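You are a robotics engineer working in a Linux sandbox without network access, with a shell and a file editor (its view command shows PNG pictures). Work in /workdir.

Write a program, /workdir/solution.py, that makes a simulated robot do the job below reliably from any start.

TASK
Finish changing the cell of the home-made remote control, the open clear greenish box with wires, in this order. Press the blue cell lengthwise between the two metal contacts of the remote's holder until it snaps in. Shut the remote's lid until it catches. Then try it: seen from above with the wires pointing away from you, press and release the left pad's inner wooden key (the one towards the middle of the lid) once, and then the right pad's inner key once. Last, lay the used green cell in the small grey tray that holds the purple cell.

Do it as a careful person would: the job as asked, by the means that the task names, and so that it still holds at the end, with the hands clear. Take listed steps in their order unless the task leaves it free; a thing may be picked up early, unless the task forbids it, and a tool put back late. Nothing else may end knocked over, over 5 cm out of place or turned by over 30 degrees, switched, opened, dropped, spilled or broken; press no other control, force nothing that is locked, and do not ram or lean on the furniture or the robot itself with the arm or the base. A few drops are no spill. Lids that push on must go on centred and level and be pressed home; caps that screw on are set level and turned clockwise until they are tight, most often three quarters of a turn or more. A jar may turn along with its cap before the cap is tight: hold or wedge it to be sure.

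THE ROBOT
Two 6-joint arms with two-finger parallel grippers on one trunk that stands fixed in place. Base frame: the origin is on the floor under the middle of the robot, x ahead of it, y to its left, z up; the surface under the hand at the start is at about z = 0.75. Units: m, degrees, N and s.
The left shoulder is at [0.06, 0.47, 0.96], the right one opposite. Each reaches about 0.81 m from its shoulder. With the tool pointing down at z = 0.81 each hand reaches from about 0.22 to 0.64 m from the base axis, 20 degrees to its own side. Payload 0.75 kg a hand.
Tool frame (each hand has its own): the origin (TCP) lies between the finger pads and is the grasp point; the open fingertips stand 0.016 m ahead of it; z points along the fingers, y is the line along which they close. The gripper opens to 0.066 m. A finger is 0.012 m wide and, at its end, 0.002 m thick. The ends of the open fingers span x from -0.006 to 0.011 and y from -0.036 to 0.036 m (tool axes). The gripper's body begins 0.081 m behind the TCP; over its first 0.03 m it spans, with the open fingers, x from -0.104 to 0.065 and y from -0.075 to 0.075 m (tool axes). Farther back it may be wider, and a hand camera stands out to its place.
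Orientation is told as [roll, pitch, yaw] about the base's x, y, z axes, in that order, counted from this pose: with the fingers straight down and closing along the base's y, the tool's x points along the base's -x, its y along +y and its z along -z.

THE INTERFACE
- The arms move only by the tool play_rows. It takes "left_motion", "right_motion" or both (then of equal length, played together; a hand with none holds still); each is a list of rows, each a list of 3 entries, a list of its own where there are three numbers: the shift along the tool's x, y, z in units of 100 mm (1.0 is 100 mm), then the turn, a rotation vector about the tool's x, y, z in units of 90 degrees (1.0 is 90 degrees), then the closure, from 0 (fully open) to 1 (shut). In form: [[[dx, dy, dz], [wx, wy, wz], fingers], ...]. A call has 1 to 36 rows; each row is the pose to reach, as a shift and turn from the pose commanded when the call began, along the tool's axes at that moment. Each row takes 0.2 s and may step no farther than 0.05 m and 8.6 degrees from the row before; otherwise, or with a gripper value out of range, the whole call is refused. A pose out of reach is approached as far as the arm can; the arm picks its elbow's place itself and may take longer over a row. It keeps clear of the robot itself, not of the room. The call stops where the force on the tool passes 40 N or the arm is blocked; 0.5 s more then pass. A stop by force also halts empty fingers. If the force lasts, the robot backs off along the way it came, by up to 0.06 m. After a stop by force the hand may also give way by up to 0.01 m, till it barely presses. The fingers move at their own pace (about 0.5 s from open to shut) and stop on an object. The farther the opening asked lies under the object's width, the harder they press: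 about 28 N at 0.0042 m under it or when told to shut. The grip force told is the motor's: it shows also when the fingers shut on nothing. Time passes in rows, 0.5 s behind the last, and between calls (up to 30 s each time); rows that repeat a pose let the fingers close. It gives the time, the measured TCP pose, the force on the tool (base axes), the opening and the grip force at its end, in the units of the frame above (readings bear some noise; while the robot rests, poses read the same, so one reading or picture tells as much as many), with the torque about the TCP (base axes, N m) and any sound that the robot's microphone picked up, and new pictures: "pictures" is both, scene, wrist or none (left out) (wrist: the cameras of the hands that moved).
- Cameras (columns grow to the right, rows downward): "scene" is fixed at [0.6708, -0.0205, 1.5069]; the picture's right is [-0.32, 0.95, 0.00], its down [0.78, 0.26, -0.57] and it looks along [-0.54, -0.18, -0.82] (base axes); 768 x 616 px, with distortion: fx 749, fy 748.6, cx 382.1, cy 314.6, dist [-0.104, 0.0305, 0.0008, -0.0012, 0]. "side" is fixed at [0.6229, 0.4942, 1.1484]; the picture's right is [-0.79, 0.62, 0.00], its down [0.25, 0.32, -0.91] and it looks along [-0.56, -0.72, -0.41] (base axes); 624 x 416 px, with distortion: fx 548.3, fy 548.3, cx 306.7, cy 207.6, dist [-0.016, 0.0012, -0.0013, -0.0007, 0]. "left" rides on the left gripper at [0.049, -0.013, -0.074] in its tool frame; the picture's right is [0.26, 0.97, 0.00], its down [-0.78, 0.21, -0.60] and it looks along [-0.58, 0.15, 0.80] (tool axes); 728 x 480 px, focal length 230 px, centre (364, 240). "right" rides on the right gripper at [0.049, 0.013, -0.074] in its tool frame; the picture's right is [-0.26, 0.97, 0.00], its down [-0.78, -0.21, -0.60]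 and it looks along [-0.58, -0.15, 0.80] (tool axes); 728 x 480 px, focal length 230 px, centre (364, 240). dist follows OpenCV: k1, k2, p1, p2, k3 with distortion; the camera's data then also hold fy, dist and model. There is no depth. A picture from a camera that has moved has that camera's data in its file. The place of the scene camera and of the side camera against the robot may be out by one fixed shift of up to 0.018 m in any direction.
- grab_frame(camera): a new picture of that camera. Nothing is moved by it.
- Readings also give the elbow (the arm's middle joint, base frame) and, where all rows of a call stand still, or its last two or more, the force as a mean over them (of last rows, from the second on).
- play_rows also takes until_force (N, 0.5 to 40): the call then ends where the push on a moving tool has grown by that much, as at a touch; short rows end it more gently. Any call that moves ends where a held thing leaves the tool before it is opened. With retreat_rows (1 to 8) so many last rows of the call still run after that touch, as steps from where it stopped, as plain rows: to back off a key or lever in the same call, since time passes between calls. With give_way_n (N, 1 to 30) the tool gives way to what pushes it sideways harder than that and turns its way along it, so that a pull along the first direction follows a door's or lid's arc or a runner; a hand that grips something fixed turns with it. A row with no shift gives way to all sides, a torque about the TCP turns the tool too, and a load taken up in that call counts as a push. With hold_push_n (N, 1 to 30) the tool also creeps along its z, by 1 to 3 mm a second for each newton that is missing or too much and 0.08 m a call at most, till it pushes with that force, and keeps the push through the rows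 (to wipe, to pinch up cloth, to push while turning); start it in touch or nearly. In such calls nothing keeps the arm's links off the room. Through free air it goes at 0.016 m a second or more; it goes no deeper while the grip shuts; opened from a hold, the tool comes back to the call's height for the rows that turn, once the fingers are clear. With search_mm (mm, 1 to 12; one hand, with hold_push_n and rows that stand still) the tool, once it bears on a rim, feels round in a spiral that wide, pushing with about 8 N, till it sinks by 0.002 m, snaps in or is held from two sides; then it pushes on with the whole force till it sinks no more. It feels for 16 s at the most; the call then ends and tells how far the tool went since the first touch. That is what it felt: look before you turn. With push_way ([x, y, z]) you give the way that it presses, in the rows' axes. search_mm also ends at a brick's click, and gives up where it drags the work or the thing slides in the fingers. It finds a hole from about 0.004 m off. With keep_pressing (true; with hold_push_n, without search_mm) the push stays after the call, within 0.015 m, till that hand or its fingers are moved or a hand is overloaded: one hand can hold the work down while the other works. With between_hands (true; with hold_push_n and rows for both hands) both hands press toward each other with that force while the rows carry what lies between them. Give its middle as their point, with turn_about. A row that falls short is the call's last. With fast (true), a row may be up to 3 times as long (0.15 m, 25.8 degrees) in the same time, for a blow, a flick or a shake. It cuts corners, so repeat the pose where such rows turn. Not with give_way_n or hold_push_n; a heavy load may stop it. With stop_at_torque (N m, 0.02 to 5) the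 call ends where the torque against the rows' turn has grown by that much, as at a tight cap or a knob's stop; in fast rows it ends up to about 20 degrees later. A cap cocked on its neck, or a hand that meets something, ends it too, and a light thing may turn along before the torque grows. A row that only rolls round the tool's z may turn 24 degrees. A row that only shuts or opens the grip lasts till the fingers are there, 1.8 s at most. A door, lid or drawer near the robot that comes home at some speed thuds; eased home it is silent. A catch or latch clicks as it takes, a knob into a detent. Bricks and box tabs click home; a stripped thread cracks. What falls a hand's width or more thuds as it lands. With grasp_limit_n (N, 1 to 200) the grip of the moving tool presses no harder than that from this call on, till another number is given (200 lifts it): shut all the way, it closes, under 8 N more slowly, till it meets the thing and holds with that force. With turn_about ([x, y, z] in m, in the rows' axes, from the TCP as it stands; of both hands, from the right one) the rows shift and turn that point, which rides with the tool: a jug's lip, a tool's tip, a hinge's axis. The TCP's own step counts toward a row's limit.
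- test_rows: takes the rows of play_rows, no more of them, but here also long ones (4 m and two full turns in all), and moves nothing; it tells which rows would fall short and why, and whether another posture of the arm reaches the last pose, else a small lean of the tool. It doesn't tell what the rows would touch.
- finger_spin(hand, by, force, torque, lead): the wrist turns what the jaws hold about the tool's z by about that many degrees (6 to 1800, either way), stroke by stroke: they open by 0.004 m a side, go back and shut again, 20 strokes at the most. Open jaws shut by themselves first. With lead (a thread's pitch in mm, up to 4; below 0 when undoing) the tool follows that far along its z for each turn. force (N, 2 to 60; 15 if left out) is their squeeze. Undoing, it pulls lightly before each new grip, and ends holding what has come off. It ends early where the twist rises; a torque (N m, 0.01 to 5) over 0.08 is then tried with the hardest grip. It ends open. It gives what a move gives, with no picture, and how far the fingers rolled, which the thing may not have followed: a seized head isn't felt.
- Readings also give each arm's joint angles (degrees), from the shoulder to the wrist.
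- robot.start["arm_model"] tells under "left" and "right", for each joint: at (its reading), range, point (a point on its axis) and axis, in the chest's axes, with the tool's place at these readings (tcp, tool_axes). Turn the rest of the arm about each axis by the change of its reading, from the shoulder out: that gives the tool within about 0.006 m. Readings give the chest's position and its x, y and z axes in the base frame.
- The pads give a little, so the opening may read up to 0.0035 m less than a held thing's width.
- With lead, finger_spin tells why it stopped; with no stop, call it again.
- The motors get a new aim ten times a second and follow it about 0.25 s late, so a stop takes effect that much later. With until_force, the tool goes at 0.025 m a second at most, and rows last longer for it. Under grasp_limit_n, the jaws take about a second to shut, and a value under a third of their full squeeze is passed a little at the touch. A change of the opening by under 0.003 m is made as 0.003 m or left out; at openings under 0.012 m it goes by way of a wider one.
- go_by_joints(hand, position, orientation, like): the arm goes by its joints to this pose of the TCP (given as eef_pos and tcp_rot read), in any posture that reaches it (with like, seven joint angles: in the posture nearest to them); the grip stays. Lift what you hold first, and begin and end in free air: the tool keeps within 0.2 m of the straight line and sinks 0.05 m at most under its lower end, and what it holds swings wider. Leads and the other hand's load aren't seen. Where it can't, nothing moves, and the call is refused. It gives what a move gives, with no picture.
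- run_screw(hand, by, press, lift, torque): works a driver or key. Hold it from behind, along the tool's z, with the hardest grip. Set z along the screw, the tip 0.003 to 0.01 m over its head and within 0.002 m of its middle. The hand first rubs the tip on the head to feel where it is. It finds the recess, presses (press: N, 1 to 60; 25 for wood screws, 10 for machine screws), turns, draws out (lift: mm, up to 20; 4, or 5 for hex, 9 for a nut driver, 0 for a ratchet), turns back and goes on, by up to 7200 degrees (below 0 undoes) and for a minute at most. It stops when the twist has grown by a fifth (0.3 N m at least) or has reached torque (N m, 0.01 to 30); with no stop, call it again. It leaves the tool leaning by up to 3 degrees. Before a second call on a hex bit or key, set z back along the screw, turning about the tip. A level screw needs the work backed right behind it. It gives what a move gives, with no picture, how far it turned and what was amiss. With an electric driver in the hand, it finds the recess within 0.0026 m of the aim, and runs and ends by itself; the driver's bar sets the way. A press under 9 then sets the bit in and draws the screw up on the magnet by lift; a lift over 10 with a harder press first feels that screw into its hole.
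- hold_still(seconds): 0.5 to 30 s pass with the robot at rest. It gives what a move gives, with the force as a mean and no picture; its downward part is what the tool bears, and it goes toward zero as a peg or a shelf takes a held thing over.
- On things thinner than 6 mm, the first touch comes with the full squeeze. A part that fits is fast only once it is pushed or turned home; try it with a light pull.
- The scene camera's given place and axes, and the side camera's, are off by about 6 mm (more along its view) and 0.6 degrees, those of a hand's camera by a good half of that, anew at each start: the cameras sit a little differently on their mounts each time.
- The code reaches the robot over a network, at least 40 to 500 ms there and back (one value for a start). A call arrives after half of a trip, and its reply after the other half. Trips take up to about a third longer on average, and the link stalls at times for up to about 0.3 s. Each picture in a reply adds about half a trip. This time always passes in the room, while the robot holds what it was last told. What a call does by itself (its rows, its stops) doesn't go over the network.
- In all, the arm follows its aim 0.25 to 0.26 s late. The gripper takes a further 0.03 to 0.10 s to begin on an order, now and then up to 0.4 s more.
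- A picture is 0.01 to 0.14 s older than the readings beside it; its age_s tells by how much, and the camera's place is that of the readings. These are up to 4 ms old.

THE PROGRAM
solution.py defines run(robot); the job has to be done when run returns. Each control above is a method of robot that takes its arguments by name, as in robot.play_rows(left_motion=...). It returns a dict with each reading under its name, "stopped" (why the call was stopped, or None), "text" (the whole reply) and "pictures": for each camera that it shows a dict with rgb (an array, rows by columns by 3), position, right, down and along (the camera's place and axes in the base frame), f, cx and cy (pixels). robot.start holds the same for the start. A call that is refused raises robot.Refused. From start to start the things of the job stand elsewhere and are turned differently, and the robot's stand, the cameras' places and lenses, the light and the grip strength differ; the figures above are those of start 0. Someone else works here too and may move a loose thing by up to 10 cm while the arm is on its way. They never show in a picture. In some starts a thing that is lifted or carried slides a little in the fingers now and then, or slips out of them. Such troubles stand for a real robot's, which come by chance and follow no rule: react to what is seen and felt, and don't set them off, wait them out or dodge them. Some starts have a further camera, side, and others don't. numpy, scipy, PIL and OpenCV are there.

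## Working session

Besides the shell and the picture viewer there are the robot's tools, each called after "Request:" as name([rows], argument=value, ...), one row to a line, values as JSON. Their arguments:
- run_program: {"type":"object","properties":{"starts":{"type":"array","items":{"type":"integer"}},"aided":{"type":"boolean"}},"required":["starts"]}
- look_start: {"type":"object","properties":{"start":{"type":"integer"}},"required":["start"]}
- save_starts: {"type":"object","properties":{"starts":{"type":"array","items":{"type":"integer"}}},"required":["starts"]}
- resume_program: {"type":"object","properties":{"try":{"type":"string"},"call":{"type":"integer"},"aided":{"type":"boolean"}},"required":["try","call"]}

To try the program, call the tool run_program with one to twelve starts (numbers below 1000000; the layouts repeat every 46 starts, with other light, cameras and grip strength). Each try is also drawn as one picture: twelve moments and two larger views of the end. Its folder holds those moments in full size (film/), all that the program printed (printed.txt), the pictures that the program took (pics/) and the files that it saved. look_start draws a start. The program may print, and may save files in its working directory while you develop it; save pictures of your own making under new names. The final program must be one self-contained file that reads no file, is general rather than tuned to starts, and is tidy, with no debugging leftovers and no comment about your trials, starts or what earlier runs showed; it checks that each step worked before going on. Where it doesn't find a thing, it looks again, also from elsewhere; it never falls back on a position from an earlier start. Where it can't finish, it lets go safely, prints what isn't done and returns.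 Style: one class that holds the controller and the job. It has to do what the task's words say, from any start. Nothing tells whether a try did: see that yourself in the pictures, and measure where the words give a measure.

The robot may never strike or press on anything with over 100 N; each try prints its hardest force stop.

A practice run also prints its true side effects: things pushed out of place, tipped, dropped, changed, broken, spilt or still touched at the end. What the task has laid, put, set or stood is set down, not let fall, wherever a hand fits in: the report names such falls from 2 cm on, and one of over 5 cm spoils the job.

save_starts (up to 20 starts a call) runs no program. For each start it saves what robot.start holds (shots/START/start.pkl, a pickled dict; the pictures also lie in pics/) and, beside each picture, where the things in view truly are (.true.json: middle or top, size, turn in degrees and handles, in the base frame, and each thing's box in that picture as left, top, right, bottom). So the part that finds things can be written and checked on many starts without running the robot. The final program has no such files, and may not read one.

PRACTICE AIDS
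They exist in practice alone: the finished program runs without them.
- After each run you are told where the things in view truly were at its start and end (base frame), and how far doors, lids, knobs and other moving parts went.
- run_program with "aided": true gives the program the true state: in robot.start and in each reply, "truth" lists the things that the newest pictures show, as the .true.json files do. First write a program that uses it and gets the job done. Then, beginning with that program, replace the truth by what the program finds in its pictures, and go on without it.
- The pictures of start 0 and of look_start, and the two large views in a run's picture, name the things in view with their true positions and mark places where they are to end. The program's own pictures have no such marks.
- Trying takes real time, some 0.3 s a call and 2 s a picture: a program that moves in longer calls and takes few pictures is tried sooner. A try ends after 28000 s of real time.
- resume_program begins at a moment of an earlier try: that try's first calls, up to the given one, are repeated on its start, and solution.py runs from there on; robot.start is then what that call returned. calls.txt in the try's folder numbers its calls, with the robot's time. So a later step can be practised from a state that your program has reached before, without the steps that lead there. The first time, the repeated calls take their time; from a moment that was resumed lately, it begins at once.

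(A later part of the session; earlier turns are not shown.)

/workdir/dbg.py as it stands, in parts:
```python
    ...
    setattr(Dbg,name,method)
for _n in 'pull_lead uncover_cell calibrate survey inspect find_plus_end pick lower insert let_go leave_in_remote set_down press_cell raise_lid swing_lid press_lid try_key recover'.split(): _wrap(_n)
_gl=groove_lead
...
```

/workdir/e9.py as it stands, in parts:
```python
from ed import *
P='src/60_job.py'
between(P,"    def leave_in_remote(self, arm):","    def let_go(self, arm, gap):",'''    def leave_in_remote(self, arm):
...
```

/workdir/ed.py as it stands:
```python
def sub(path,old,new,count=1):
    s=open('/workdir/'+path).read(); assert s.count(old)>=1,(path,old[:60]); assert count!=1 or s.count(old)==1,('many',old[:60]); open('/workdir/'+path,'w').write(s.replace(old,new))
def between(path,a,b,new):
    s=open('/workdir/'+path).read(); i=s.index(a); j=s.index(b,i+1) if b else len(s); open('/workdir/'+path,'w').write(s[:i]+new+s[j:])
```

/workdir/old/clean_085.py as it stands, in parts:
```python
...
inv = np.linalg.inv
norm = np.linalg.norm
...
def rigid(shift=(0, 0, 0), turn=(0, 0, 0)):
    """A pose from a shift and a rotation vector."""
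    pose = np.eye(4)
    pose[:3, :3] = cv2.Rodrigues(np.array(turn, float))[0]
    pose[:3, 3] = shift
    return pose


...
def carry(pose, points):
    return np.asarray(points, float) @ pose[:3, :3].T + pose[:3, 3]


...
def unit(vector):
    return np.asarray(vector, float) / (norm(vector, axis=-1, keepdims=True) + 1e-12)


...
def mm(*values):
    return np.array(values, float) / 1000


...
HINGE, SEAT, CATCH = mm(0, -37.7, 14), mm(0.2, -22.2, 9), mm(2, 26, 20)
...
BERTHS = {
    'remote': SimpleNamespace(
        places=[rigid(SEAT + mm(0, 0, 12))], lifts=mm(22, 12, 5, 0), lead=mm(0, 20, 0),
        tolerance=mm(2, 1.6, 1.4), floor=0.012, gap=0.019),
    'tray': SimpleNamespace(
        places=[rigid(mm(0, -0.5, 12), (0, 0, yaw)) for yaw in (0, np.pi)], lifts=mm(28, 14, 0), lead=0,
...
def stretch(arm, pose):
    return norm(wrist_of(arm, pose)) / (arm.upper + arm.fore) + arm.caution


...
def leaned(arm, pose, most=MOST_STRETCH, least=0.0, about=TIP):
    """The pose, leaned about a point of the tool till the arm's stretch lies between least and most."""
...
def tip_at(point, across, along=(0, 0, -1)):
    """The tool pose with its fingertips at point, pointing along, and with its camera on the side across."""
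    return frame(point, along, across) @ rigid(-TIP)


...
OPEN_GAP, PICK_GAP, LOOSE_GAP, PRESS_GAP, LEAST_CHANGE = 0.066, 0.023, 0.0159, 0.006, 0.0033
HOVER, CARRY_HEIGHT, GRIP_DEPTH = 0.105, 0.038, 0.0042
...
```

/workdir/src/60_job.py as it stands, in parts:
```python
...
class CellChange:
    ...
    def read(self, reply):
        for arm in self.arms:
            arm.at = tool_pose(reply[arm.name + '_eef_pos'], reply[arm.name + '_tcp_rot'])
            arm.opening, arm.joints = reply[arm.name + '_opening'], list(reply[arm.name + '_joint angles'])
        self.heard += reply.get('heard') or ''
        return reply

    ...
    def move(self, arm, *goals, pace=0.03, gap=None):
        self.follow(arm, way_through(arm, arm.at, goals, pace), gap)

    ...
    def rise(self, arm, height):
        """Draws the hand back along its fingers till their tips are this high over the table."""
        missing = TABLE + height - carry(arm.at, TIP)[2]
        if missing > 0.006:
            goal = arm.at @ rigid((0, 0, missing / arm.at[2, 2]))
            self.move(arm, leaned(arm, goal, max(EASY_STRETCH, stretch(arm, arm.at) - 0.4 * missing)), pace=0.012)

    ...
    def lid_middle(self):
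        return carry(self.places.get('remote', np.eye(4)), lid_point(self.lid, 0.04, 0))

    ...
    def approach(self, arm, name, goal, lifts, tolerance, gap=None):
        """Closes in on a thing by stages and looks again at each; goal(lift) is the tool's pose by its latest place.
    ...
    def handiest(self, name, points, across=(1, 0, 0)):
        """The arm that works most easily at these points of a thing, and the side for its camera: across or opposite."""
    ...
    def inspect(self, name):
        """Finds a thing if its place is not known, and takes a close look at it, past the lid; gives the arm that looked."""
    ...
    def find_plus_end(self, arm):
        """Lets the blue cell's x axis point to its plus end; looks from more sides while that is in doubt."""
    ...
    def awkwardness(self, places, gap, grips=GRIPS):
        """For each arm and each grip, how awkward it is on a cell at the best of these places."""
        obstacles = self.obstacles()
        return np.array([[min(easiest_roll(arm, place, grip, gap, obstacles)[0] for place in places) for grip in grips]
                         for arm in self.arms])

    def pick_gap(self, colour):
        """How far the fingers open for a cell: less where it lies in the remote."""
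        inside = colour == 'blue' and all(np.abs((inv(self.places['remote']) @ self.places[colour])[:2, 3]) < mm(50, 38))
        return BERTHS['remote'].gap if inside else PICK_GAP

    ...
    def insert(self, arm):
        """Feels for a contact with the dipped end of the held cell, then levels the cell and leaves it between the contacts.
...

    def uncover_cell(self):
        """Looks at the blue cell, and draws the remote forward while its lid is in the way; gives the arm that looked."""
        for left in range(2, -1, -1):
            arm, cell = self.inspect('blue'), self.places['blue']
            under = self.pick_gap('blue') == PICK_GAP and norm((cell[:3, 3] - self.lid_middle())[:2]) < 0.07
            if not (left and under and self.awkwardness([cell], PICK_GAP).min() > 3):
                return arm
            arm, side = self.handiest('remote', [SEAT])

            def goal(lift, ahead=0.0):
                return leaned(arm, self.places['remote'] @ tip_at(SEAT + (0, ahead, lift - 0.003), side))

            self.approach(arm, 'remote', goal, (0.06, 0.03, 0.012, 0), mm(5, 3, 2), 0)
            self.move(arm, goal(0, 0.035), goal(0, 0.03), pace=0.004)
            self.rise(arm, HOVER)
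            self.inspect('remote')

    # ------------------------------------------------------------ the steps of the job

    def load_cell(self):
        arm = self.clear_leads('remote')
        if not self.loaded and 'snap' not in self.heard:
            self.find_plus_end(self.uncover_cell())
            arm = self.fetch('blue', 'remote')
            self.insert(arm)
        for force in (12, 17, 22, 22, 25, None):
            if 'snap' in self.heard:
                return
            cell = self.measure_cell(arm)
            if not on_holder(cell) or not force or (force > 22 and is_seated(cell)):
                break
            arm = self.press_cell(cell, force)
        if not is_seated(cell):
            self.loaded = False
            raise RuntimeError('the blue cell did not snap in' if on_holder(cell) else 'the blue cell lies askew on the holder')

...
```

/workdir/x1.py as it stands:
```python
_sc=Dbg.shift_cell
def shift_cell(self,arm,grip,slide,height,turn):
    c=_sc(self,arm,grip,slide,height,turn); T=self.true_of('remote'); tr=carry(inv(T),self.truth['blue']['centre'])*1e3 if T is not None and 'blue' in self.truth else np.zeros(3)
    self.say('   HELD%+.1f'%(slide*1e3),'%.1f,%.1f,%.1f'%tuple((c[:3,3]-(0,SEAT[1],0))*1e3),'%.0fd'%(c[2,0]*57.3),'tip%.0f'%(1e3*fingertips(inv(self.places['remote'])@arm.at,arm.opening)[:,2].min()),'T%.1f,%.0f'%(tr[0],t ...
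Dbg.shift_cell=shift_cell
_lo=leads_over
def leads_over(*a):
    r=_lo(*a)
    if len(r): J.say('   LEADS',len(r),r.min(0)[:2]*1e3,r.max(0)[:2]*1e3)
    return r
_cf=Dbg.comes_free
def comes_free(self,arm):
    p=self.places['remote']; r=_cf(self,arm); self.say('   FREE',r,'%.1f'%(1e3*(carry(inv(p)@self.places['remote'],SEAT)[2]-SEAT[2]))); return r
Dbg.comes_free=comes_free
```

View /workdir/runs/087_start669/pics/000_scene.png

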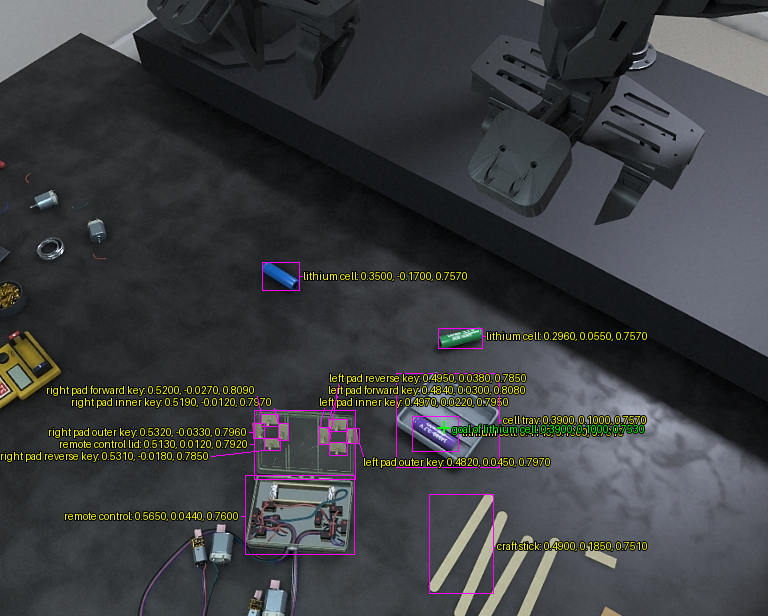

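```bash
cd /workdir
cp -r src old/src_085 && cat > /tmp/e.py <<'E'
from ed import sub
p='src/60_job.py'
s=open(p).read()
a=s.index("    def uncover_cell(self):"); b=s.index("    # ------------------------------------------------------------ the steps of the job")
new='''    def place_remote(self):
        """Looks at the blue cell; gives the arm that looked.

        The remote is drawn forward while its lid hangs over the cell, and nearer while its holder needs a steep lean.
        """
        for left in range(3, -1, -1):
            arm, cell, remote = self.inspect('blue'), self.places['blue'], self.places['remote']
            if not left or self.pick_gap('blue') < PICK_GAP:
                return arm
            worker, berth = self.handiest('remote', [SEAT])[0], BERTHS['remote']
            far = stretch(worker, remote @ tip_at(SEAT, (1, 0, 0))) > 1
            if norm((cell[:3, 3] - self.lid_middle())[:2]) < 0.07 and self.awkwardness([cell], PICK_GAP).min() > 3:
                self.drag_remote(mm(0, 30, 0))
            elif far and self.awkwardness([remote @ berth.places[0]], berth.gap).min() > 1.7:
                self.drag_remote(0.04 * unit((carry(inv(remote), worker.shoulder) - SEAT) * (1, 1, 0)))
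            else:
                return arm

    def drag_remote(self, shift):
        """Draws the remote over the table by a shift of its own frame, with the shut fingers in its empty holder."""
        (arm, side), way = self.handiest('remote', [SEAT]), unit(shift)

        def goal(lift, ahead=0):
            return leaned(arm, self.places['remote'] @ tip_at(SEAT + ahead + (0.008 * way[0], 0, lift - 0.003), side))

        self.approach(arm, 'remote', goal, (0.06, 0.03, 0.012, 0), mm(5, 3, 2), 0)
        self.move(arm, goal(0, shift + 0.005 * way), goal(0, shift), pace=0.004)
        self.places['remote'] = self.places['remote'] @ rigid(shift)
        self.rise(arm, HOVER)
        self.inspect('remote')

'''
open(p,'w').write(s[:a]+new+s[b:])
sub(p,"self.find_plus_end(self.uncover_cell())","self.find_plus_end(self.place_remote())")
sub('dbg.py',"pull_lead uncover_cell","pull_lead place_remote drag_remote")
E
python -c "import sys; sys.path.insert(0,'.'); exec(open('/tmp/e.py').read())" && ./build.sh dbg.py x1.py && cat dg.sh ins.py
```

```text
python lg.py $1 "${2:-HELD|FREE|TAP|measured|push (12|17|22|27) |SETBACK|END|LEADS|!!.*force|Error}" | sed -E 's/stopped in row [0-9]* \([a-z]* hand\): the force on the tool passed its limit at ([0-9]+) N[^;]*/F\1 /g; s/RuntimeError//g; s/measured ([0-9.]+) \[ ?/M\1[/g; s/HELD//g; s/ lean / L/g' | cut -c1-${3:-1300}
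import sys,glob,re
rows=[]
for r in sys.argv[1:]:
  for d in sorted(glob.glob(f'runs/{r}*')):
    try: L=open(d+'/log.txt').read().split('\n')
    except: continue
    held=[]; lean=''; plan=''
    for i,l in enumerate(L):
        if 'plan ' in l: plan=' '.join(l.split()[6:]).replace('side ','s').replace('off ','o').replace('pitch ','p').replace('roll ','r').replace('.0','')
        if ' move ' in l and not held[-1:]==['done']: lean=l.split()[-1]; st=l.split()[-3]
        if 'HELD' in l: held.append((l.split(),lean,st))
        if 'leave_in_remote' in l and held:
            out='?'
            for m in L[i:]:
                if 'measured' in m:
                    v=[float(x) for x in re.findall(r'-?\d+\.?\d*',m)]; out='%s z%.0f t%.0f'%('BAD' if abs(v[-1])>8.6 else 'ok',v[3],v[-1]); break
                if 'snap' in m: out='snap'; break
            h,ln,st=held[-1]; met=[x for x in held if '3.5' in x[0][0]][-1][0]
            rows.append((float(h[1].split(',')[2]),f'{d[5:8]}_{d[14:]} n{len(held)} met {met[0][4]}{met[1]} {met[3]} {met[4]} rel {h[1]} {h[2]} {h[3]} {h[4]} L{ln} {plan} {out}')); held=[]
for z,r in sorted(rows):
    if z>17.4 or 'BAD' in r: print(r)
print(len(rows),'all;',sum(z<=17.4 for z,_ in rows),'low')
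```

Request:
run_program(starts=[669,645,673,650,660,672], aided=true)

```text
start 669: the program ran to its end; ended at 384 s after 301 calls; force stops 0; side effects: none; picture: runs/088_start669/film.png
truly, at the start (base frame, m): remote control middle [0.565, 0.044, 0.76], turned -57.0 degrees; remote control lid middle [0.513, 0.012, 0.792], turned to 120.2 degrees (shut 0.0, open 125.0); left pad inner key middle [0.497, 0.022, 0.795], slid to -0.0 (shut 0.0, open 0.002); right pad inner key middle [0.519, -0.012, 0.797], slid to -0.0 (shut 0.0, open 0.002); lithium cell middle [0.296, 0.055, 0.757], turned 142.0 degrees; cell tray top [0.39, 0.1, 0.753], turned -90.0 degrees; lithium cell middle [0.35, -0.17, 0.757], turned -90.0 degrees; lithium cell middle [0.414, 0.1, 0.761], turned -89.0 degrees; cell tray middle [0.39, 0.1, 0.757], turned -90.0 degrees; left pad forward key middle [0.484, 0.03, 0.808], slid to -0.0 (shut 0.0, open 0.002); left pad outer key middle [0.482, 0.045, 0.797], slid to -0.0 (shut 0.0, open 0.002); right pad forward key middle [0.52, -0.027, 0.809], slid to -0.0 (shut 0.0, open 0.002); left pad reverse key middle [0.495, 0.038, 0.785], slid to -0.0 (shut 0.0, open 0.002); right pad outer key middle [0.532, -0.033, 0.796], slid to -0.0 (shut 0.0, open 0.002); right pad reverse key middle [0.531, -0.018, 0.785], slid to -0.0 (shut 0.0, open 0.002); craft stick middle [0.49, 0.185, 0.751], turned -87.0 degrees
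truly, at the end (base frame, m): remote control middle [0.538, 0.062, 0.76], turned -65.0 degrees; remote control lid middle [0.536, 0.063, 0.77], turned to -0.0 degrees (shut 0.0, open 125.0); left pad inner key middle [0.535, 0.081, 0.775], slid to -0.0 (shut 0.0, open 0.002); right pad inner key middle [0.553, 0.045, 0.775], slid to -0.0 (shut 0.0, open 0.002); lithium cell middle [0.39, 0.1, 0.761], turned 90.0 degrees; cell tray top [0.39, 0.1, 0.753], turned -90.0 degrees; spare motor middle [0.435, -0.41, 0.758], turned -30.0 degrees; craft stick offcut middle [0.425, 0.5, 0.751], turned -18.0 degrees; spare motor middle [0.44, -0.51, 0.758], turned -110.0 degrees; craft stick offcut middle [0.425, 0.302, 0.751], turned 10.0 degrees; solder coil middle [0.49, -0.44, 0.754], turned -90.0 degrees; cardboard plate middle [0.5, 0.39, 0.751], turned -86.0 degrees; craft stick middle [0.49, 0.266, 0.751], turned -82.0 degrees; cardboard plate middle [0.5, 0.57, 0.751], turned -97.0 degrees; craft stick middle [0.504, 0.239, 0.751], turned -87.0 degrees; brass tip cleaner middle [0.575, -0.415, 0.761], turned -90.0 degrees
truly, parts that move: remote control lid turns from 0 (shut) to 125 (open) degrees: 120.2 at the start, -0 to 125 on the way, -0 at the end; left pad inner key slides from 0 (shut) to 2 (open) mm: -0 at the start, -0 to 1.5 on the way, -0 at the end; right pad inner key slides from 0 (shut) to 2 (open) mm: -0 at the start, -0 to 1.5 on the way, -0 at the end; left pad forward key slides from 0 (shut) to 2 (open) mm: -0 at the start, -0 to -0 on the way, -0 at the end; left pad outer key slides from 0 (shut) to 2 (open) mm: -0 at the start, -0 to -0 on the way, -0 at the end; right pad forward key slides from 0 (shut) to 2 (open) mm: -0 at the start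, -0 to -0 on the way, -0 at the end; left pad reverse key slides from 0 (shut) to 2 (open) mm: -0 at the start, -0 to -0 on the way, -0 at the end; right pad outer key slides from 0 (shut) to 2 (open) mm: -0 at the start, -0 to -0 on the way, -0 at the end
The job is done.

start 645: the program ran to its end; ended at 381 s after 246 calls; force stops 0; side effects: none; picture: runs/088_start645/film.png
truly, at the start (base frame, m): remote control middle [0.603, 0.1, 0.76], turned -55.0 degrees; remote control lid middle [0.552, 0.066, 0.792], turned to 120.2 degrees (shut 0.0, open 125.0); left pad inner key middle [0.536, 0.076, 0.795], slid to -0.0 (shut 0.0, open 0.002); right pad inner key middle [0.559, 0.042, 0.797], slid to -0.0 (shut 0.0, open 0.002); lithium cell middle [0.371, 0.071, 0.757], turned 175.0 degrees; cell tray top [0.44, 0.15, 0.753], turned -90.0 degrees; cell tray middle [0.44, 0.15, 0.757], turned -90.0 degrees; lithium cell middle [0.464, 0.15, 0.761], turned -89.0 degrees; left pad outer key middle [0.52, 0.099, 0.797], slid to -0.0 (shut 0.0, open 0.002); left pad forward key middle [0.522, 0.083, 0.808], slid to -0.0 (shut 0.0, open 0.002); lithium cell middle [0.4, -0.12, 0.757], turned -90.0 degrees; left pad reverse key middle [0.533, 0.091, 0.785], slid to -0.0 (shut 0.0, open 0.002); craft stick middle [0.54, 0.235, 0.751], turned -87.0 degrees; craft stick offcut middle [0.475, 0.352, 0.751], turned 10.0 degrees; craft stick middle [0.547, 0.262, 0.751], turned -80.0 degrees; craft stick middle [0.554, 0.289, 0.751], turned -87.0 degrees
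truly, at the end (base frame, m): remote control middle [0.582, 0.139, 0.76], turned -70.0 degrees; remote control lid middle [0.58, 0.139, 0.77], turned to -0.0 degrees (shut 0.0, open 125.0); left pad inner key middle [0.58, 0.158, 0.775], slid to -0.0 (shut 0.0, open 0.002); right pad inner key middle [0.596, 0.121, 0.775], slid to -0.0 (shut 0.0, open 0.002); lithium cell middle [0.441, 0.146, 0.761], turned 89.0 degrees; cell tray top [0.44, 0.15, 0.753], turned -90.0 degrees; craft stick offcut middle [0.475, 0.352, 0.751], turned 10.0 degrees; spare motor middle [0.485, -0.36, 0.758], turned -30.0 degrees; spare motor middle [0.49, -0.46, 0.758], turned -110.0 degrees; craft stick offcut middle [0.475, 0.55, 0.751], turned -18.0 degrees; solder coil middle [0.54, -0.39, 0.754], turned -90.0 degrees; cardboard plate middle [0.55, 0.44, 0.751], turned -86.0 degrees; craft stick middle [0.54, 0.316, 0.751], turned -82.0 degrees; craft stick middle [0.554, 0.289, 0.751], turned -87.0 degrees; pliers middle [0.504, -0.632, 0.756], turned -78.0 degrees; craft stick middle [0.547, 0.262, 0.751], turned -80.0 degrees
truly, parts that move: remote control lid turns from 0 (shut) to 125 (open) degrees: 120.2 at the start, -0 to 125 on the way, -0 at the end; left pad inner key slides from 0 (shut) to 2 (open) mm: -0 at the start, -0 to 1.5 on the way, -0 at the end; right pad inner key slides from 0 (shut) to 2 (open) mm: -0 at the start, -0 to 1.5 on the way, -0 at the end; left pad outer key slides from 0 (shut) to 2 (open) mm: -0 at the start, -0 to -0 on the way, -0 at the end; left pad forward key slides from 0 (shut) to 2 (open) mm: -0 at the start, -0 to -0 on the way, -0 at the end; left pad reverse key slides from 0 (shut) to 2 (open) mm: -0 at the start, -0 to -0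 on the way, -0 at the end; right pad forward key slides from 0 (shut) to 2 (open) mm: -0 at the start, -0 to -0 on the way, -0 at the end; right pad outer key slides from 0 (shut) to 2 (open) mm: -0 at the start, -0 to -0 on the way, -0 at the end
The job is done.

start 673: the program ran to its end; ended at 390 s after 235 calls; force stops 0; side effects: none; picture: runs/088_start673/film.png
truly, at the start (base frame, m): remote control middle [0.57, 0.032, 0.76], turned -38.0 degrees; remote control lid middle [0.532, -0.016, 0.792], turned to 120.2 degrees (shut 0.0, open 125.0); left pad inner key middle [0.513, -0.011, 0.795], slid to -0.0 (shut 0.0, open 0.002); right pad inner key middle [0.545, -0.037, 0.797], slid to -0.0 (shut 0.0, open 0.002); lithium cell middle [0.303, 0.083, 0.757], turned 120.0 degrees; cell tray top [0.39, 0.1, 0.753], turned -90.0 degrees; lithium cell middle [0.35, -0.17, 0.757], turned -90.0 degrees; cell tray middle [0.39, 0.1, 0.757], turned -90.0 degrees; lithium cell middle [0.414, 0.1, 0.761], turned -89.0 degrees; left pad outer key middle [0.491, 0.005, 0.797], slid to -0.0 (shut 0.0, open 0.002); left pad forward key middle [0.498, -0.009, 0.808], slid to -0.0 (shut 0.0, open 0.002); craft stick middle [0.49, 0.185, 0.751], turned -87.0 degrees; craft stick middle [0.497, 0.212, 0.751], turned -80.0 degrees; left pad reverse key middle [0.506, 0.002, 0.785], slid to -0.0 (shut 0.0, open 0.002); craft stick offcut middle [0.425, 0.302, 0.751], turned 10.0 degrees; right pad forward key middle [0.551, -0.05, 0.809], slid to -0.0 (shut 0.0, open 0.002)
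truly, at the end (base frame, m): remote control middle [0.531, 0.086, 0.76], turned -59.0 degrees; remote control lid middle [0.53, 0.086, 0.77], turned to -0.0 degrees (shut 0.0, open 125.0); left pad inner key middle [0.526, 0.104, 0.775], slid to -0.0 (shut 0.0, open 0.002); right pad inner key middle [0.549, 0.07, 0.775], slid to -0.0 (shut 0.0, open 0.002); lithium cell middle [0.387, 0.102, 0.761], turned 90.0 degrees; cell tray top [0.39, 0.1, 0.753], turned -90.0 degrees; spare motor middle [0.435, -0.41, 0.758], turned -30.0 degrees; craft stick offcut middle [0.425, 0.5, 0.751], turned -18.0 degrees; spare motor middle [0.44, -0.51, 0.758], turned -110.0 degrees; craft stick offcut middle [0.425, 0.302, 0.751], turned 10.0 degrees; solder coil middle [0.49, -0.44, 0.754], turned -90.0 degrees; cardboard plate middle [0.5, 0.39, 0.751], turned -86.0 degrees; craft stick middle [0.49, 0.266, 0.751], turned -82.0 degrees; cardboard plate middle [0.5, 0.57, 0.751], turned -97.0 degrees; brass tip cleaner middle [0.575, -0.415, 0.761], turned -90.0 degrees; craft stick middle [0.504, 0.239, 0.751], turned -87.0 degrees
truly, parts that move: remote control lid turns from 0 (shut) to 125 (open) degrees: 120.2 at the start, -0 to 125 on the way, -0 at the end; left pad inner key slides from 0 (shut) to 2 (open) mm: -0 at the start, -0 to 1.5 on the way, -0 at the end; right pad inner key slides from 0 (shut) to 2 (open) mm: -0 at the start, -0 to 1.5 on the way, -0 at the end; left pad outer key slides from 0 (shut) to 2 (open) mm: -0 at the start, -0 to -0 on the way, -0 at the end; left pad forward key slides from 0 (shut) to 2 (open) mm: -0 at the start, -0 to -0 on the way, -0 at the end; left pad reverse key slides from 0 (shut) to 2 (open) mm: -0 at the start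, -0 to -0 on the way, -0 at the end; right pad forward key slides from 0 (shut) to 2 (open) mm: -0 at the start, -0 to -0 on the way, -0 at the end; right pad outer key slides from 0 (shut) to 2 (open) mm: -0 at the start, -0 to -0 on the way, -0 at the end
The job is done.

start 650: the program ran to its end; ended at 407 s after 263 calls; force stops 0; side effects: none; picture: runs/088_start650/film.png
truly, at the start (base frame, m): remote control middle [0.567, 0.044, 0.76], turned -4.0 degrees; remote control lid middle [0.562, -0.017, 0.792], turned to 120.2 degrees (shut 0.0, open 125.0); left pad inner key middle [0.544, -0.024, 0.795], slid to -0.0 (shut 0.0, open 0.002); right pad inner key middle [0.584, -0.027, 0.797], slid to -0.0 (shut 0.0, open 0.002); lithium cell middle [0.299, 0.008, 0.757], turned -3.0 degrees; cell tray top [0.39, 0.1, 0.753], turned -90.0 degrees; lithium cell middle [0.414, 0.1, 0.761], turned -89.0 degrees; cell tray middle [0.39, 0.1, 0.757], turned -90.0 degrees; craft stick middle [0.49, 0.185, 0.751], turned -87.0 degrees; craft stick middle [0.497, 0.212, 0.751], turned -80.0 degrees; lithium cell middle [0.35, -0.17, 0.757], turned -90.0 degrees; craft stick middle [0.504, 0.239, 0.751], turned -87.0 degrees; craft stick middle [0.49, 0.266, 0.751], turned -82.0 degrees; craft stick offcut middle [0.425, 0.302, 0.751], turned 10.0 degrees; left pad outer key middle [0.516, -0.022, 0.797], slid to -0.0 (shut 0.0, open 0.002); left pad forward key middle [0.53, -0.03, 0.808], slid to -0.0 (shut 0.0, open 0.002)
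truly, at the end (base frame, m): remote control middle [0.536, 0.086, 0.76], turned -20.0 degrees; remote control lid middle [0.535, 0.085, 0.77], turned to -0.0 degrees (shut 0.0, open 125.0); left pad inner key middle [0.52, 0.097, 0.775], slid to -0.0 (shut 0.0, open 0.002); right pad inner key middle [0.559, 0.084, 0.775], slid to -0.0 (shut 0.0, open 0.002); lithium cell middle [0.39, 0.099, 0.761], turned -89.0 degrees; cell tray top [0.39, 0.1, 0.753], turned -90.0 degrees; spare motor middle [0.435, -0.41, 0.758], turned -30.0 degrees; craft stick offcut middle [0.425, 0.5, 0.751], turned -18.0 degrees; spare motor middle [0.44, -0.51, 0.758], turned -110.0 degrees; craft stick offcut middle [0.425, 0.302, 0.751], turned 10.0 degrees; solder coil middle [0.49, -0.44, 0.754], turned -90.0 degrees; cardboard plate middle [0.5, 0.39, 0.751], turned -86.0 degrees; craft stick middle [0.49, 0.266, 0.751], turned -82.0 degrees; cardboard plate middle [0.5, 0.57, 0.751], turned -97.0 degrees; brass tip cleaner middle [0.575, -0.415, 0.761], turned -90.0 degrees; craft stick middle [0.504, 0.239, 0.751], turned -87.0 degrees
truly, parts that move: remote control lid turns from 0 (shut) to 125 (open) degrees: 120.2 at the start, -0 to 124.3 on the way, -0 at the end; left pad inner key slides from 0 (shut) to 2 (open) mm: -0 at the start, -0 to 1.5 on the way, -0 at the end; right pad inner key slides from 0 (shut) to 2 (open) mm: -0 at the start, -0 to 1.5 on the way, -0 at the end; left pad outer key slides from 0 (shut) to 2 (open) mm: -0 at the start, -0 to -0 on the way, -0 at the end; left pad forward key slides from 0 (shut) to 2 (open) mm: -0 at the start, -0 to -0 on the way, -0 at the end; left pad reverse key slides from 0 (shut) to 2 (open) mm: -0 at the start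, -0 to -0 on the way, -0 at the end; right pad forward key slides from 0 (shut) to 2 (open) mm: -0 at the start, -0 to -0 on the way, -0 at the end; right pad reverse key slides from 0 (shut) to 2 (open) mm: -0 at the start, -0 to -0 on the way, -0 at the end
Setback: the green cell is not where it was.
The job is done.

start 660: the program ran to its end; ended at 383 s after 220 calls; force stops 0; side effects: none; picture: runs/088_start660/film.png
truly, at the start (base frame, m): remote control middle [0.555, 0.03, 0.76], turned -169.0 degrees; remote control lid middle [0.544, 0.09, 0.792], turned to 120.2 degrees (shut 0.0, open 125.0); left pad inner key middle [0.559, 0.101, 0.795], slid to -0.0 (shut 0.0, open 0.002); right pad inner key middle [0.519, 0.094, 0.797], slid to -0.0 (shut 0.0, open 0.002); lithium cell middle [0.314, -0.003, 0.757], turned -3.0 degrees; cell tray top [0.39, 0.1, 0.753], turned -90.0 degrees; lithium cell middle [0.35, -0.17, 0.757], turned -90.0 degrees; near gear motor flag middle [0.463, -0.014, 0.755], turned to 0.0 degrees (shut 0.0, open 360.0); near gear motor middle [0.475, -0.033, 0.755], turned 32.0 degrees; near small motor middle [0.493, -0.025, 0.758], turned 14.0 degrees; near small motor flag middle [0.492, -0.02, 0.758], turned to -0.0 degrees (shut 0.0, open 360.0); right pad forward key middle [0.506, 0.098, 0.809], slid to -0.0 (shut 0.0, open 0.002); craft stick offcut middle [0.425, 0.302, 0.751], turned 10.0 degrees; right pad outer key middle [0.495, 0.089, 0.796], slid to -0.0 (shut 0.0, open 0.002); lithium cell middle [0.414, 0.1, 0.761], turned -89.0 degrees; cell tray middle [0.39, 0.1, 0.757], turned -90.0 degrees
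truly, at the end (base frame, m): remote control middle [0.519, 0.056, 0.76], turned -170.0 degrees; remote control lid middle [0.52, 0.058, 0.77], turned to -0.0 degrees (shut 0.0, open 125.0); left pad inner key middle [0.538, 0.054, 0.775], slid to -0.0 (shut 0.0, open 0.002); right pad inner key middle [0.499, 0.046, 0.775], slid to -0.0 (shut 0.0, open 0.002); lithium cell middle [0.39, 0.096, 0.761], turned -90.0 degrees; cell tray top [0.39, 0.1, 0.753], turned -90.0 degrees; spare motor middle [0.435, -0.41, 0.758], turned -30.0 degrees; craft stick offcut middle [0.425, 0.5, 0.751], turned -18.0 degrees; spare motor middle [0.44, -0.51, 0.758], turned -110.0 degrees; craft stick offcut middle [0.425, 0.302, 0.751], turned 10.0 degrees; solder coil middle [0.49, -0.44, 0.754], turned -90.0 degrees; cardboard plate middle [0.5, 0.39, 0.751], turned -86.0 degrees; craft stick middle [0.49, 0.266, 0.751], turned -82.0 degrees; cardboard plate middle [0.5, 0.57, 0.751], turned -97.0 degrees; brass tip cleaner middle [0.575, -0.415, 0.761], turned -90.0 degrees; craft stick middle [0.504, 0.239, 0.751], turned -87.0 degrees
truly, parts that move: remote control lid turns from 0 (shut) to 125 (open) degrees: 120.2 at the start, -0 to 125 on the way, -0 at the end; left pad inner key slides from 0 (shut) to 2 (open) mm: -0 at the start, -0 to 1.5 on the way, -0 at the end; right pad inner key slides from 0 (shut) to 2 (open) mm: -0 at the start, -0 to 1.5 on the way, -0 at the end; near gear motor flag turns from 0 (shut) to 360 (open) degrees: 0 at the start, 0 to 0 on the way, 0 at the end; near small motor flag turns from 0 (shut) to 360 (open) degrees: -0 at the start, -0 to 53781.4 on the way, 53781.4 at the end; right pad forward key slides from 0 (shut) to 2 (open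) mm: -0 at the start, -0 to -0 on the way, -0 at the end; right pad outer key slides from 0 (shut) to 2 (open) mm: -0 at the start, -0 to -0 on the way, -0 at the end; test button slides from 0 (shut) to 2 (open) mm: -0 at the start, -0 to -0 on the way, -0 at the end
The job is done.

start 672: the program ran to its end; ended at 410 s after 228 calls; force stops 0; side effects: none; picture: runs/088_start672/film.png
truly, at the start (base frame, m): remote control middle [0.599, 0.108, 0.76], turned -125.0 degrees; remote control lid middle [0.549, 0.144, 0.792], turned to 120.2 degrees (shut 0.0, open 125.0); left pad inner key middle [0.553, 0.163, 0.795], slid to -0.0 (shut 0.0, open 0.002); right pad inner key middle [0.529, 0.13, 0.797], slid to -0.0 (shut 0.0, open 0.002); lithium cell middle [0.343, 0.08, 0.757], turned -51.0 degrees; cell tray top [0.44, 0.15, 0.753], turned -90.0 degrees; craft stick offcut middle [0.475, 0.352, 0.751], turned 10.0 degrees; craft stick middle [0.54, 0.316, 0.751], turned -82.0 degrees; cardboard plate middle [0.55, 0.44, 0.751], turned -86.0 degrees; craft stick middle [0.554, 0.289, 0.751], turned -87.0 degrees; craft stick middle [0.547, 0.262, 0.751], turned -80.0 degrees; craft stick offcut middle [0.615, 0.345, 0.751], turned -50.0 degrees; left pad forward key middle [0.555, 0.178, 0.808], slid to -0.0 (shut 0.0, open 0.002); craft stick middle [0.54, 0.235, 0.751], turned -87.0 degrees; craft stick offcut middle [0.628, 0.372, 0.751], turned -155.0 degrees; left pad outer key middle [0.568, 0.186, 0.797], slid to -0.0 (shut 0.0, open 0.002)
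truly, at the end (base frame, m): remote control middle [0.574, 0.131, 0.76], turned -125.0 degrees; remote control lid middle [0.573, 0.133, 0.77], turned to -0.0 degrees (shut 0.0, open 125.0); left pad inner key middle [0.589, 0.144, 0.775], slid to -0.0 (shut 0.0, open 0.002); right pad inner key middle [0.567, 0.11, 0.775], slid to -0.0 (shut 0.0, open 0.002); lithium cell middle [0.438, 0.151, 0.761], turned -91.0 degrees; cell tray top [0.439, 0.15, 0.753], turned -90.0 degrees; craft stick offcut middle [0.475, 0.352, 0.751], turned 10.0 degrees; spare motor middle [0.49, -0.46, 0.758], turned -110.0 degrees; spare motor middle [0.485, -0.36, 0.758], turned -30.0 degrees; craft stick offcut middle [0.475, 0.55, 0.751], turned -18.0 degrees; solder coil middle [0.54, -0.39, 0.754], turned -90.0 degrees; cardboard plate middle [0.55, 0.44, 0.751], turned -86.0 degrees; craft stick middle [0.54, 0.316, 0.751], turned -82.0 degrees; pliers middle [0.505, -0.632, 0.756], turned -78.0 degrees; craft stick middle [0.554, 0.289, 0.751], turned -87.0 degrees; craft stick middle [0.547, 0.262, 0.751], turned -80.0 degrees
truly, parts that move: remote control lid turns from 0 (shut) to 125 (open) degrees: 120.2 at the start, -0 to 124.3 on the way, -0 at the end; left pad inner key slides from 0 (shut) to 2 (open) mm: -0 at the start, -0 to 1.5 on the way, -0 at the end; right pad inner key slides from 0 (shut) to 2 (open) mm: -0 at the start, -0 to 1.5 on the way, -0 at the end; left pad forward key slides from 0 (shut) to 2 (open) mm: -0 at the start, -0 to -0 on the way, -0 at the end; left pad outer key slides from 0 (shut) to 2 (open) mm: -0 at the start, -0 to -0 on the way, -0 at the end; right pad forward key slides from 0 (shut) to 2 (open) mm: -0 at the start,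 -0 to -0 on the way, -0 at the end; left pad reverse key slides from 0 (shut) to 2 (open) mm: -0 at the start, -0 to -0 on the way, -0 at the end; right pad outer key slides from 0 (shut) to 2 (open) mm: -0 at the start, -0 to -0 on the way, -0 at the end
Setback: the green cell is not where it was.
The job is done.
```

```bash
cd /workdir && for d in runs/088_*; do echo "== $d"; grep -E "drag_remote|plan |HELD|SETBACK|measured|push|LEADS|pull_lead|insert|leave_in" $d/log.txt | sed -E 's/^ +//' | tr '\n' '|' | sed -E 's/HELD//g; s/ lean / L/g' | cut -c1-1700; echo; done
```

```text
== runs/088_start645
drag_remote t=37/22|plan right total 0.0 here 0.0 side 1.0 off 0 pitch 0 roll 0|plan left total 1.5 here 0.5 side -1.0 off 1 pitch 16 roll 0|insert left t=133/85|-3.5 -0.1,-0.6,18.8 12d tip13 T3.0,18|-3.5 -3.7,-0.2,19.5 11d tip14 T-1.0,19|-3.5 -3.9,-0.4,19.8 10d tip14 T-1.1,19|-3.5 2.5,-0.2,19.1 13d tip13 T5.1,19|-3.5 -1.1,-0.2,18.4 12d tip13 T1.6,18|-3.5 -3.5,-0.6,16.6 10d tip11 T-0.3,16|-3.5 -3.3,-0.7,16.5 8d tip11 T-0.3,16|-3.5 0.7,0.2,18.2 11d tip12 T3.1,18|-3.5 -2.7,0.5,18.6 9d tip13 T-0.1,18|-3.5 -3.5,0.5,18.2 8d tip13 T-1.6,17|-2.5 -2.0,-0.2,15.8 1d tip11 T-0.6,15|leave_in_remote left t=194/160|measured 0.89 [  0.6 -22.2  13.1] [57.3  1.3 -0.6]|push 12 'snap' 0.0 L6|push 10 'click' 0 L17|plan left total 0.0 here 0.0 side 1.0 off 0 pitch 0 roll 0|

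== runs/088_start650
drag_remote t=37/22|plan right total 0.0 here 0.0 side 1.0 off 0 pitch 0 roll 0|plan left total 2.3 here 0.7 side -1.0 off 1 pitch 12 roll -5|insert left t=134/87|-3.5 1.6,-1.3,22.7 11d tip13 T3.6,22|-3.5 -2.2,-1.5,23.0 10d tip13 T0.5,22|-3.5 -3.5,-0.6,22.6 8d tip13 T-1.3,22|-3.5 1.3,-1.2,22.1 12d tip12 T4.3,21|-3.5 -2.2,-2.1,23.1 10d tip13 T0.4,22|-3.5 -3.7,-1.1,22.9 9d tip13 T-1.6,22|-3.5 -3.5,-0.4,23.3 7d tip14 T-1.1,23|-3.5 2.9,1.8,20.8 12d tip11 T4.6,20|-3.5 0.5,1.1,22.4 11d tip13 T2.7,22|-3.5 -2.8,0.3,21.2 9d tip12 T-0.2,21|-3.5 -3.4,-0.3,22.0 8d tip13 T-1.3,21|+0.5 -2.0,-0.3,19.9 1d tip11 T0.6,19|leave_in_remote left t=192/156|measured 0.88 [  1. -23.  14.] [56.8  1.6 -7.3]|push 12 '' 0.0 L12|measured 0.95 [  0.6 -22.5   9.5] [57.2  1.2  3.1]|push 17 'snap' -0.0 L18|!! 250.3 stopped in row 5 (left hand): the held thing left the tool; the commanded pose is now the measured one {'stopped in row 5 (left hand)': 'the held thing left the tool; the commanded pose is now the measured one'}|push 10 'click' 0 L7|plan left total 0.0 here 0.0 side 1.0 off 0 pitch 0 roll 0|SETBACK 338.6 RuntimeError('the green cell is not where it was')|plan left total 0.6 here 0.5 side 1.0 off 1 pitch 8 roll 10|

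== runs/088_start660
drag_remote t=44/28|plan right total 0.0 here 0.0 side 1.0 off 0 pitch 0 roll 0|plan left total 1.9 here 0.7 side -1.0 off -1 pitch -8 roll 0|insert left t=144/92|+3.5 0.8,-1.5,16.6 -12d tip12 T1.1,16|+3.5 0.1,-1.6,15.4 -12d tip11 T0.5,15|+2.5 -0.3,-1.0,14.6 -0d tip11 T0.1,15|+2.5 -0.2,-0.9,14.2 -1d tip10 T-0.9,14|+2.5 -0.2,-0.8,14.0 -0d tip10 T0.1,14|leave_in_remote left t=170/129|measured 0.97 [ -0.7 -22.6  13.5] [57.3  1.1  1.8]|push 12 'snap' -0.0 L2|push 10 'click' 0 L18|plan left total 0.0 here 0.0 side 1.0 off 0 pitch 0 roll 0|

== runs/088_start669
drag_remote t=36/23|plan right total 0.0 here 0.0 side 1.0 off 0 pitch 0 roll 0|plan left total 1.7 here 0.5 side -1.0 off 1 pitch 16 roll 0|insert left t=120/77|-3.5 4.3,0.1,22.6 11d tip17 T2.1,23|-3.5 2.1,-0.0,20.4 10d tip15 T-0.1,20|-3.5 1.5,-0.5,23.0 9d tip18 T-0.6,23|-3.5 2.7,-0.4,21.3 11d tip15 T0.2,21|-3.5 1.8,-0.7,24.9 10d tip19 T0.2,25|-3.5 5.1,-0.6,25.8 12d tip21 T2.5,27|-3.5 3.2,-0.1,24.3 11d tip19 T0.2,25|-3.5 2.3,-0.9,24.2 10d tip19 T-0.2,25|-3.5 4.4,1.1,27.7 12d tip23 T0.7,29|-3.5 1.9,1.3,23.7 11d tip19 T-1.6,25|-3.5 0.2,1.0,26.8 9d tip22 T-2.9,28|-3.5 -1.3,0.6,24.8 8d tip20 T-5.2,26|-3.5 -2.8,-0.6,24.4 7d tip20 T-5.6,26|-3.5 -5.3,-0.3,23.6 5d tip19 T-8.7,25|-3.5 -6.0,0.4,27.6 4d tip23 T-9.6,29|-3.5 5.5,-1.3,25.5 12d tip21 T2.0,26|-3.5 5.5,0.2,29.7 11d tip24 T2.5,30|-3.5 3.5,0.3,28.1 10d tip23 T0.2,29|-3.5 3.1,-0.5,28.3 9d tip23 T0.2,29|-2.5 2.3,-0.9,15.9 1d tip11 T-1.1,17|leave_in_remote left t=220/194|measured 0.89 [  0.5 -23.   13.6] [57.1 -4.3  0.6]|push 12 'snap' -0.0 L16|push 10 'click' 0 L25|plan left total 0.0 here 0.0 side -1.0 off 0 pitch 0 roll 0|

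== runs/088_start672
drag_remote t=44/27|plan right total 0.0 here 0.0 side 1.0 off 0 pitch 0 roll 0|plan left total 0.7 here 0.0 side -1.0 off 0 pitch 0 roll 0|insert left t=150/92|-3.5 4.4,-1.2,22.0 12d tip16 T4.3,23|-3.5 2.7,-1.0,22.1 11d tip16 T2.9,23|-3.5 0.2,-1.6,22.9 11d tip17 T-0.2,24|-3.5 -2.4,-1.9,22.5 10d tip17 T-2.4,23|-3.5 -2.4,-1.9,22.7 9d tip17 T-2.0,23|-2.5 -1.0,-1.3,18.7 2d tip13 T-1.1,19|leave_in_remote left t=195/138|measured 0.99 [ -0.8 -22.7  14.4] [57.2  0.6  2.5]|push 12 'snap' -0.0 L5|push 10 'click' 0 L18|plan left total 0.0 here 0.0 side 1.0 off 0 pitch 0 roll 0|SETBACK 339.2 RuntimeError('the green cell is not where it was')|plan left total 0.0 here 0.0 side -1.0 off 0 pitch 0 roll 0|

== runs/088_start673
drag_remote t=41/24|plan right total 0.0 here 0.0 side 1.0 off 0 pitch 0 roll 0|plan left total 1.9 here 0.6 side -1.0 off 1 pitch 16 roll -5|insert left t=139/85|-3.5 3.5,-0.4,23.4 11d tip19 T6.4,23|-3.5 0.8,-0.7,22.4 10d tip18 T3.6,22|-3.5 -3.3,-0.6,22.1 9d tip18 T-0.6,21|-3.5 -4.0,-0.1,21.2 7d tip17 T-1.3,20|-3.5 2.0,0.0,20.2 11d tip16 T4.5,19|-3.5 -0.9,-0.7,20.9 9d tip17 T1.7,20|-3.5 -4.2,-1.0,21.1 8d tip17 T-1.9,20|-3.5 -3.8,-1.0,20.0 7d tip16 T-1.6,19|-3.5 2.5,-0.4,19.2 13d tip15 T4.9,19|-3.5 -1.0,-0.3,17.9 11d tip14 T1.3,17|-3.5 -3.1,-0.3,16.2 10d tip12 T-1.1,16|-3.5 -2.4,0.1,15.5 8d tip12 T1.0,15|-2.5 -2.1,-0.1,15.4 1d tip12 T-0.4,14|leave_in_remote left t=210/167|measured 0.88 [  0.7 -22.3  12.9] [57.2  2.3 -1.3]|push 12 'snap' 0.0 L9|push 10 'click' 0 L15|plan left total 0.0 here 0.0 side -1.0 off 0 pitch 0 roll 0|
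```

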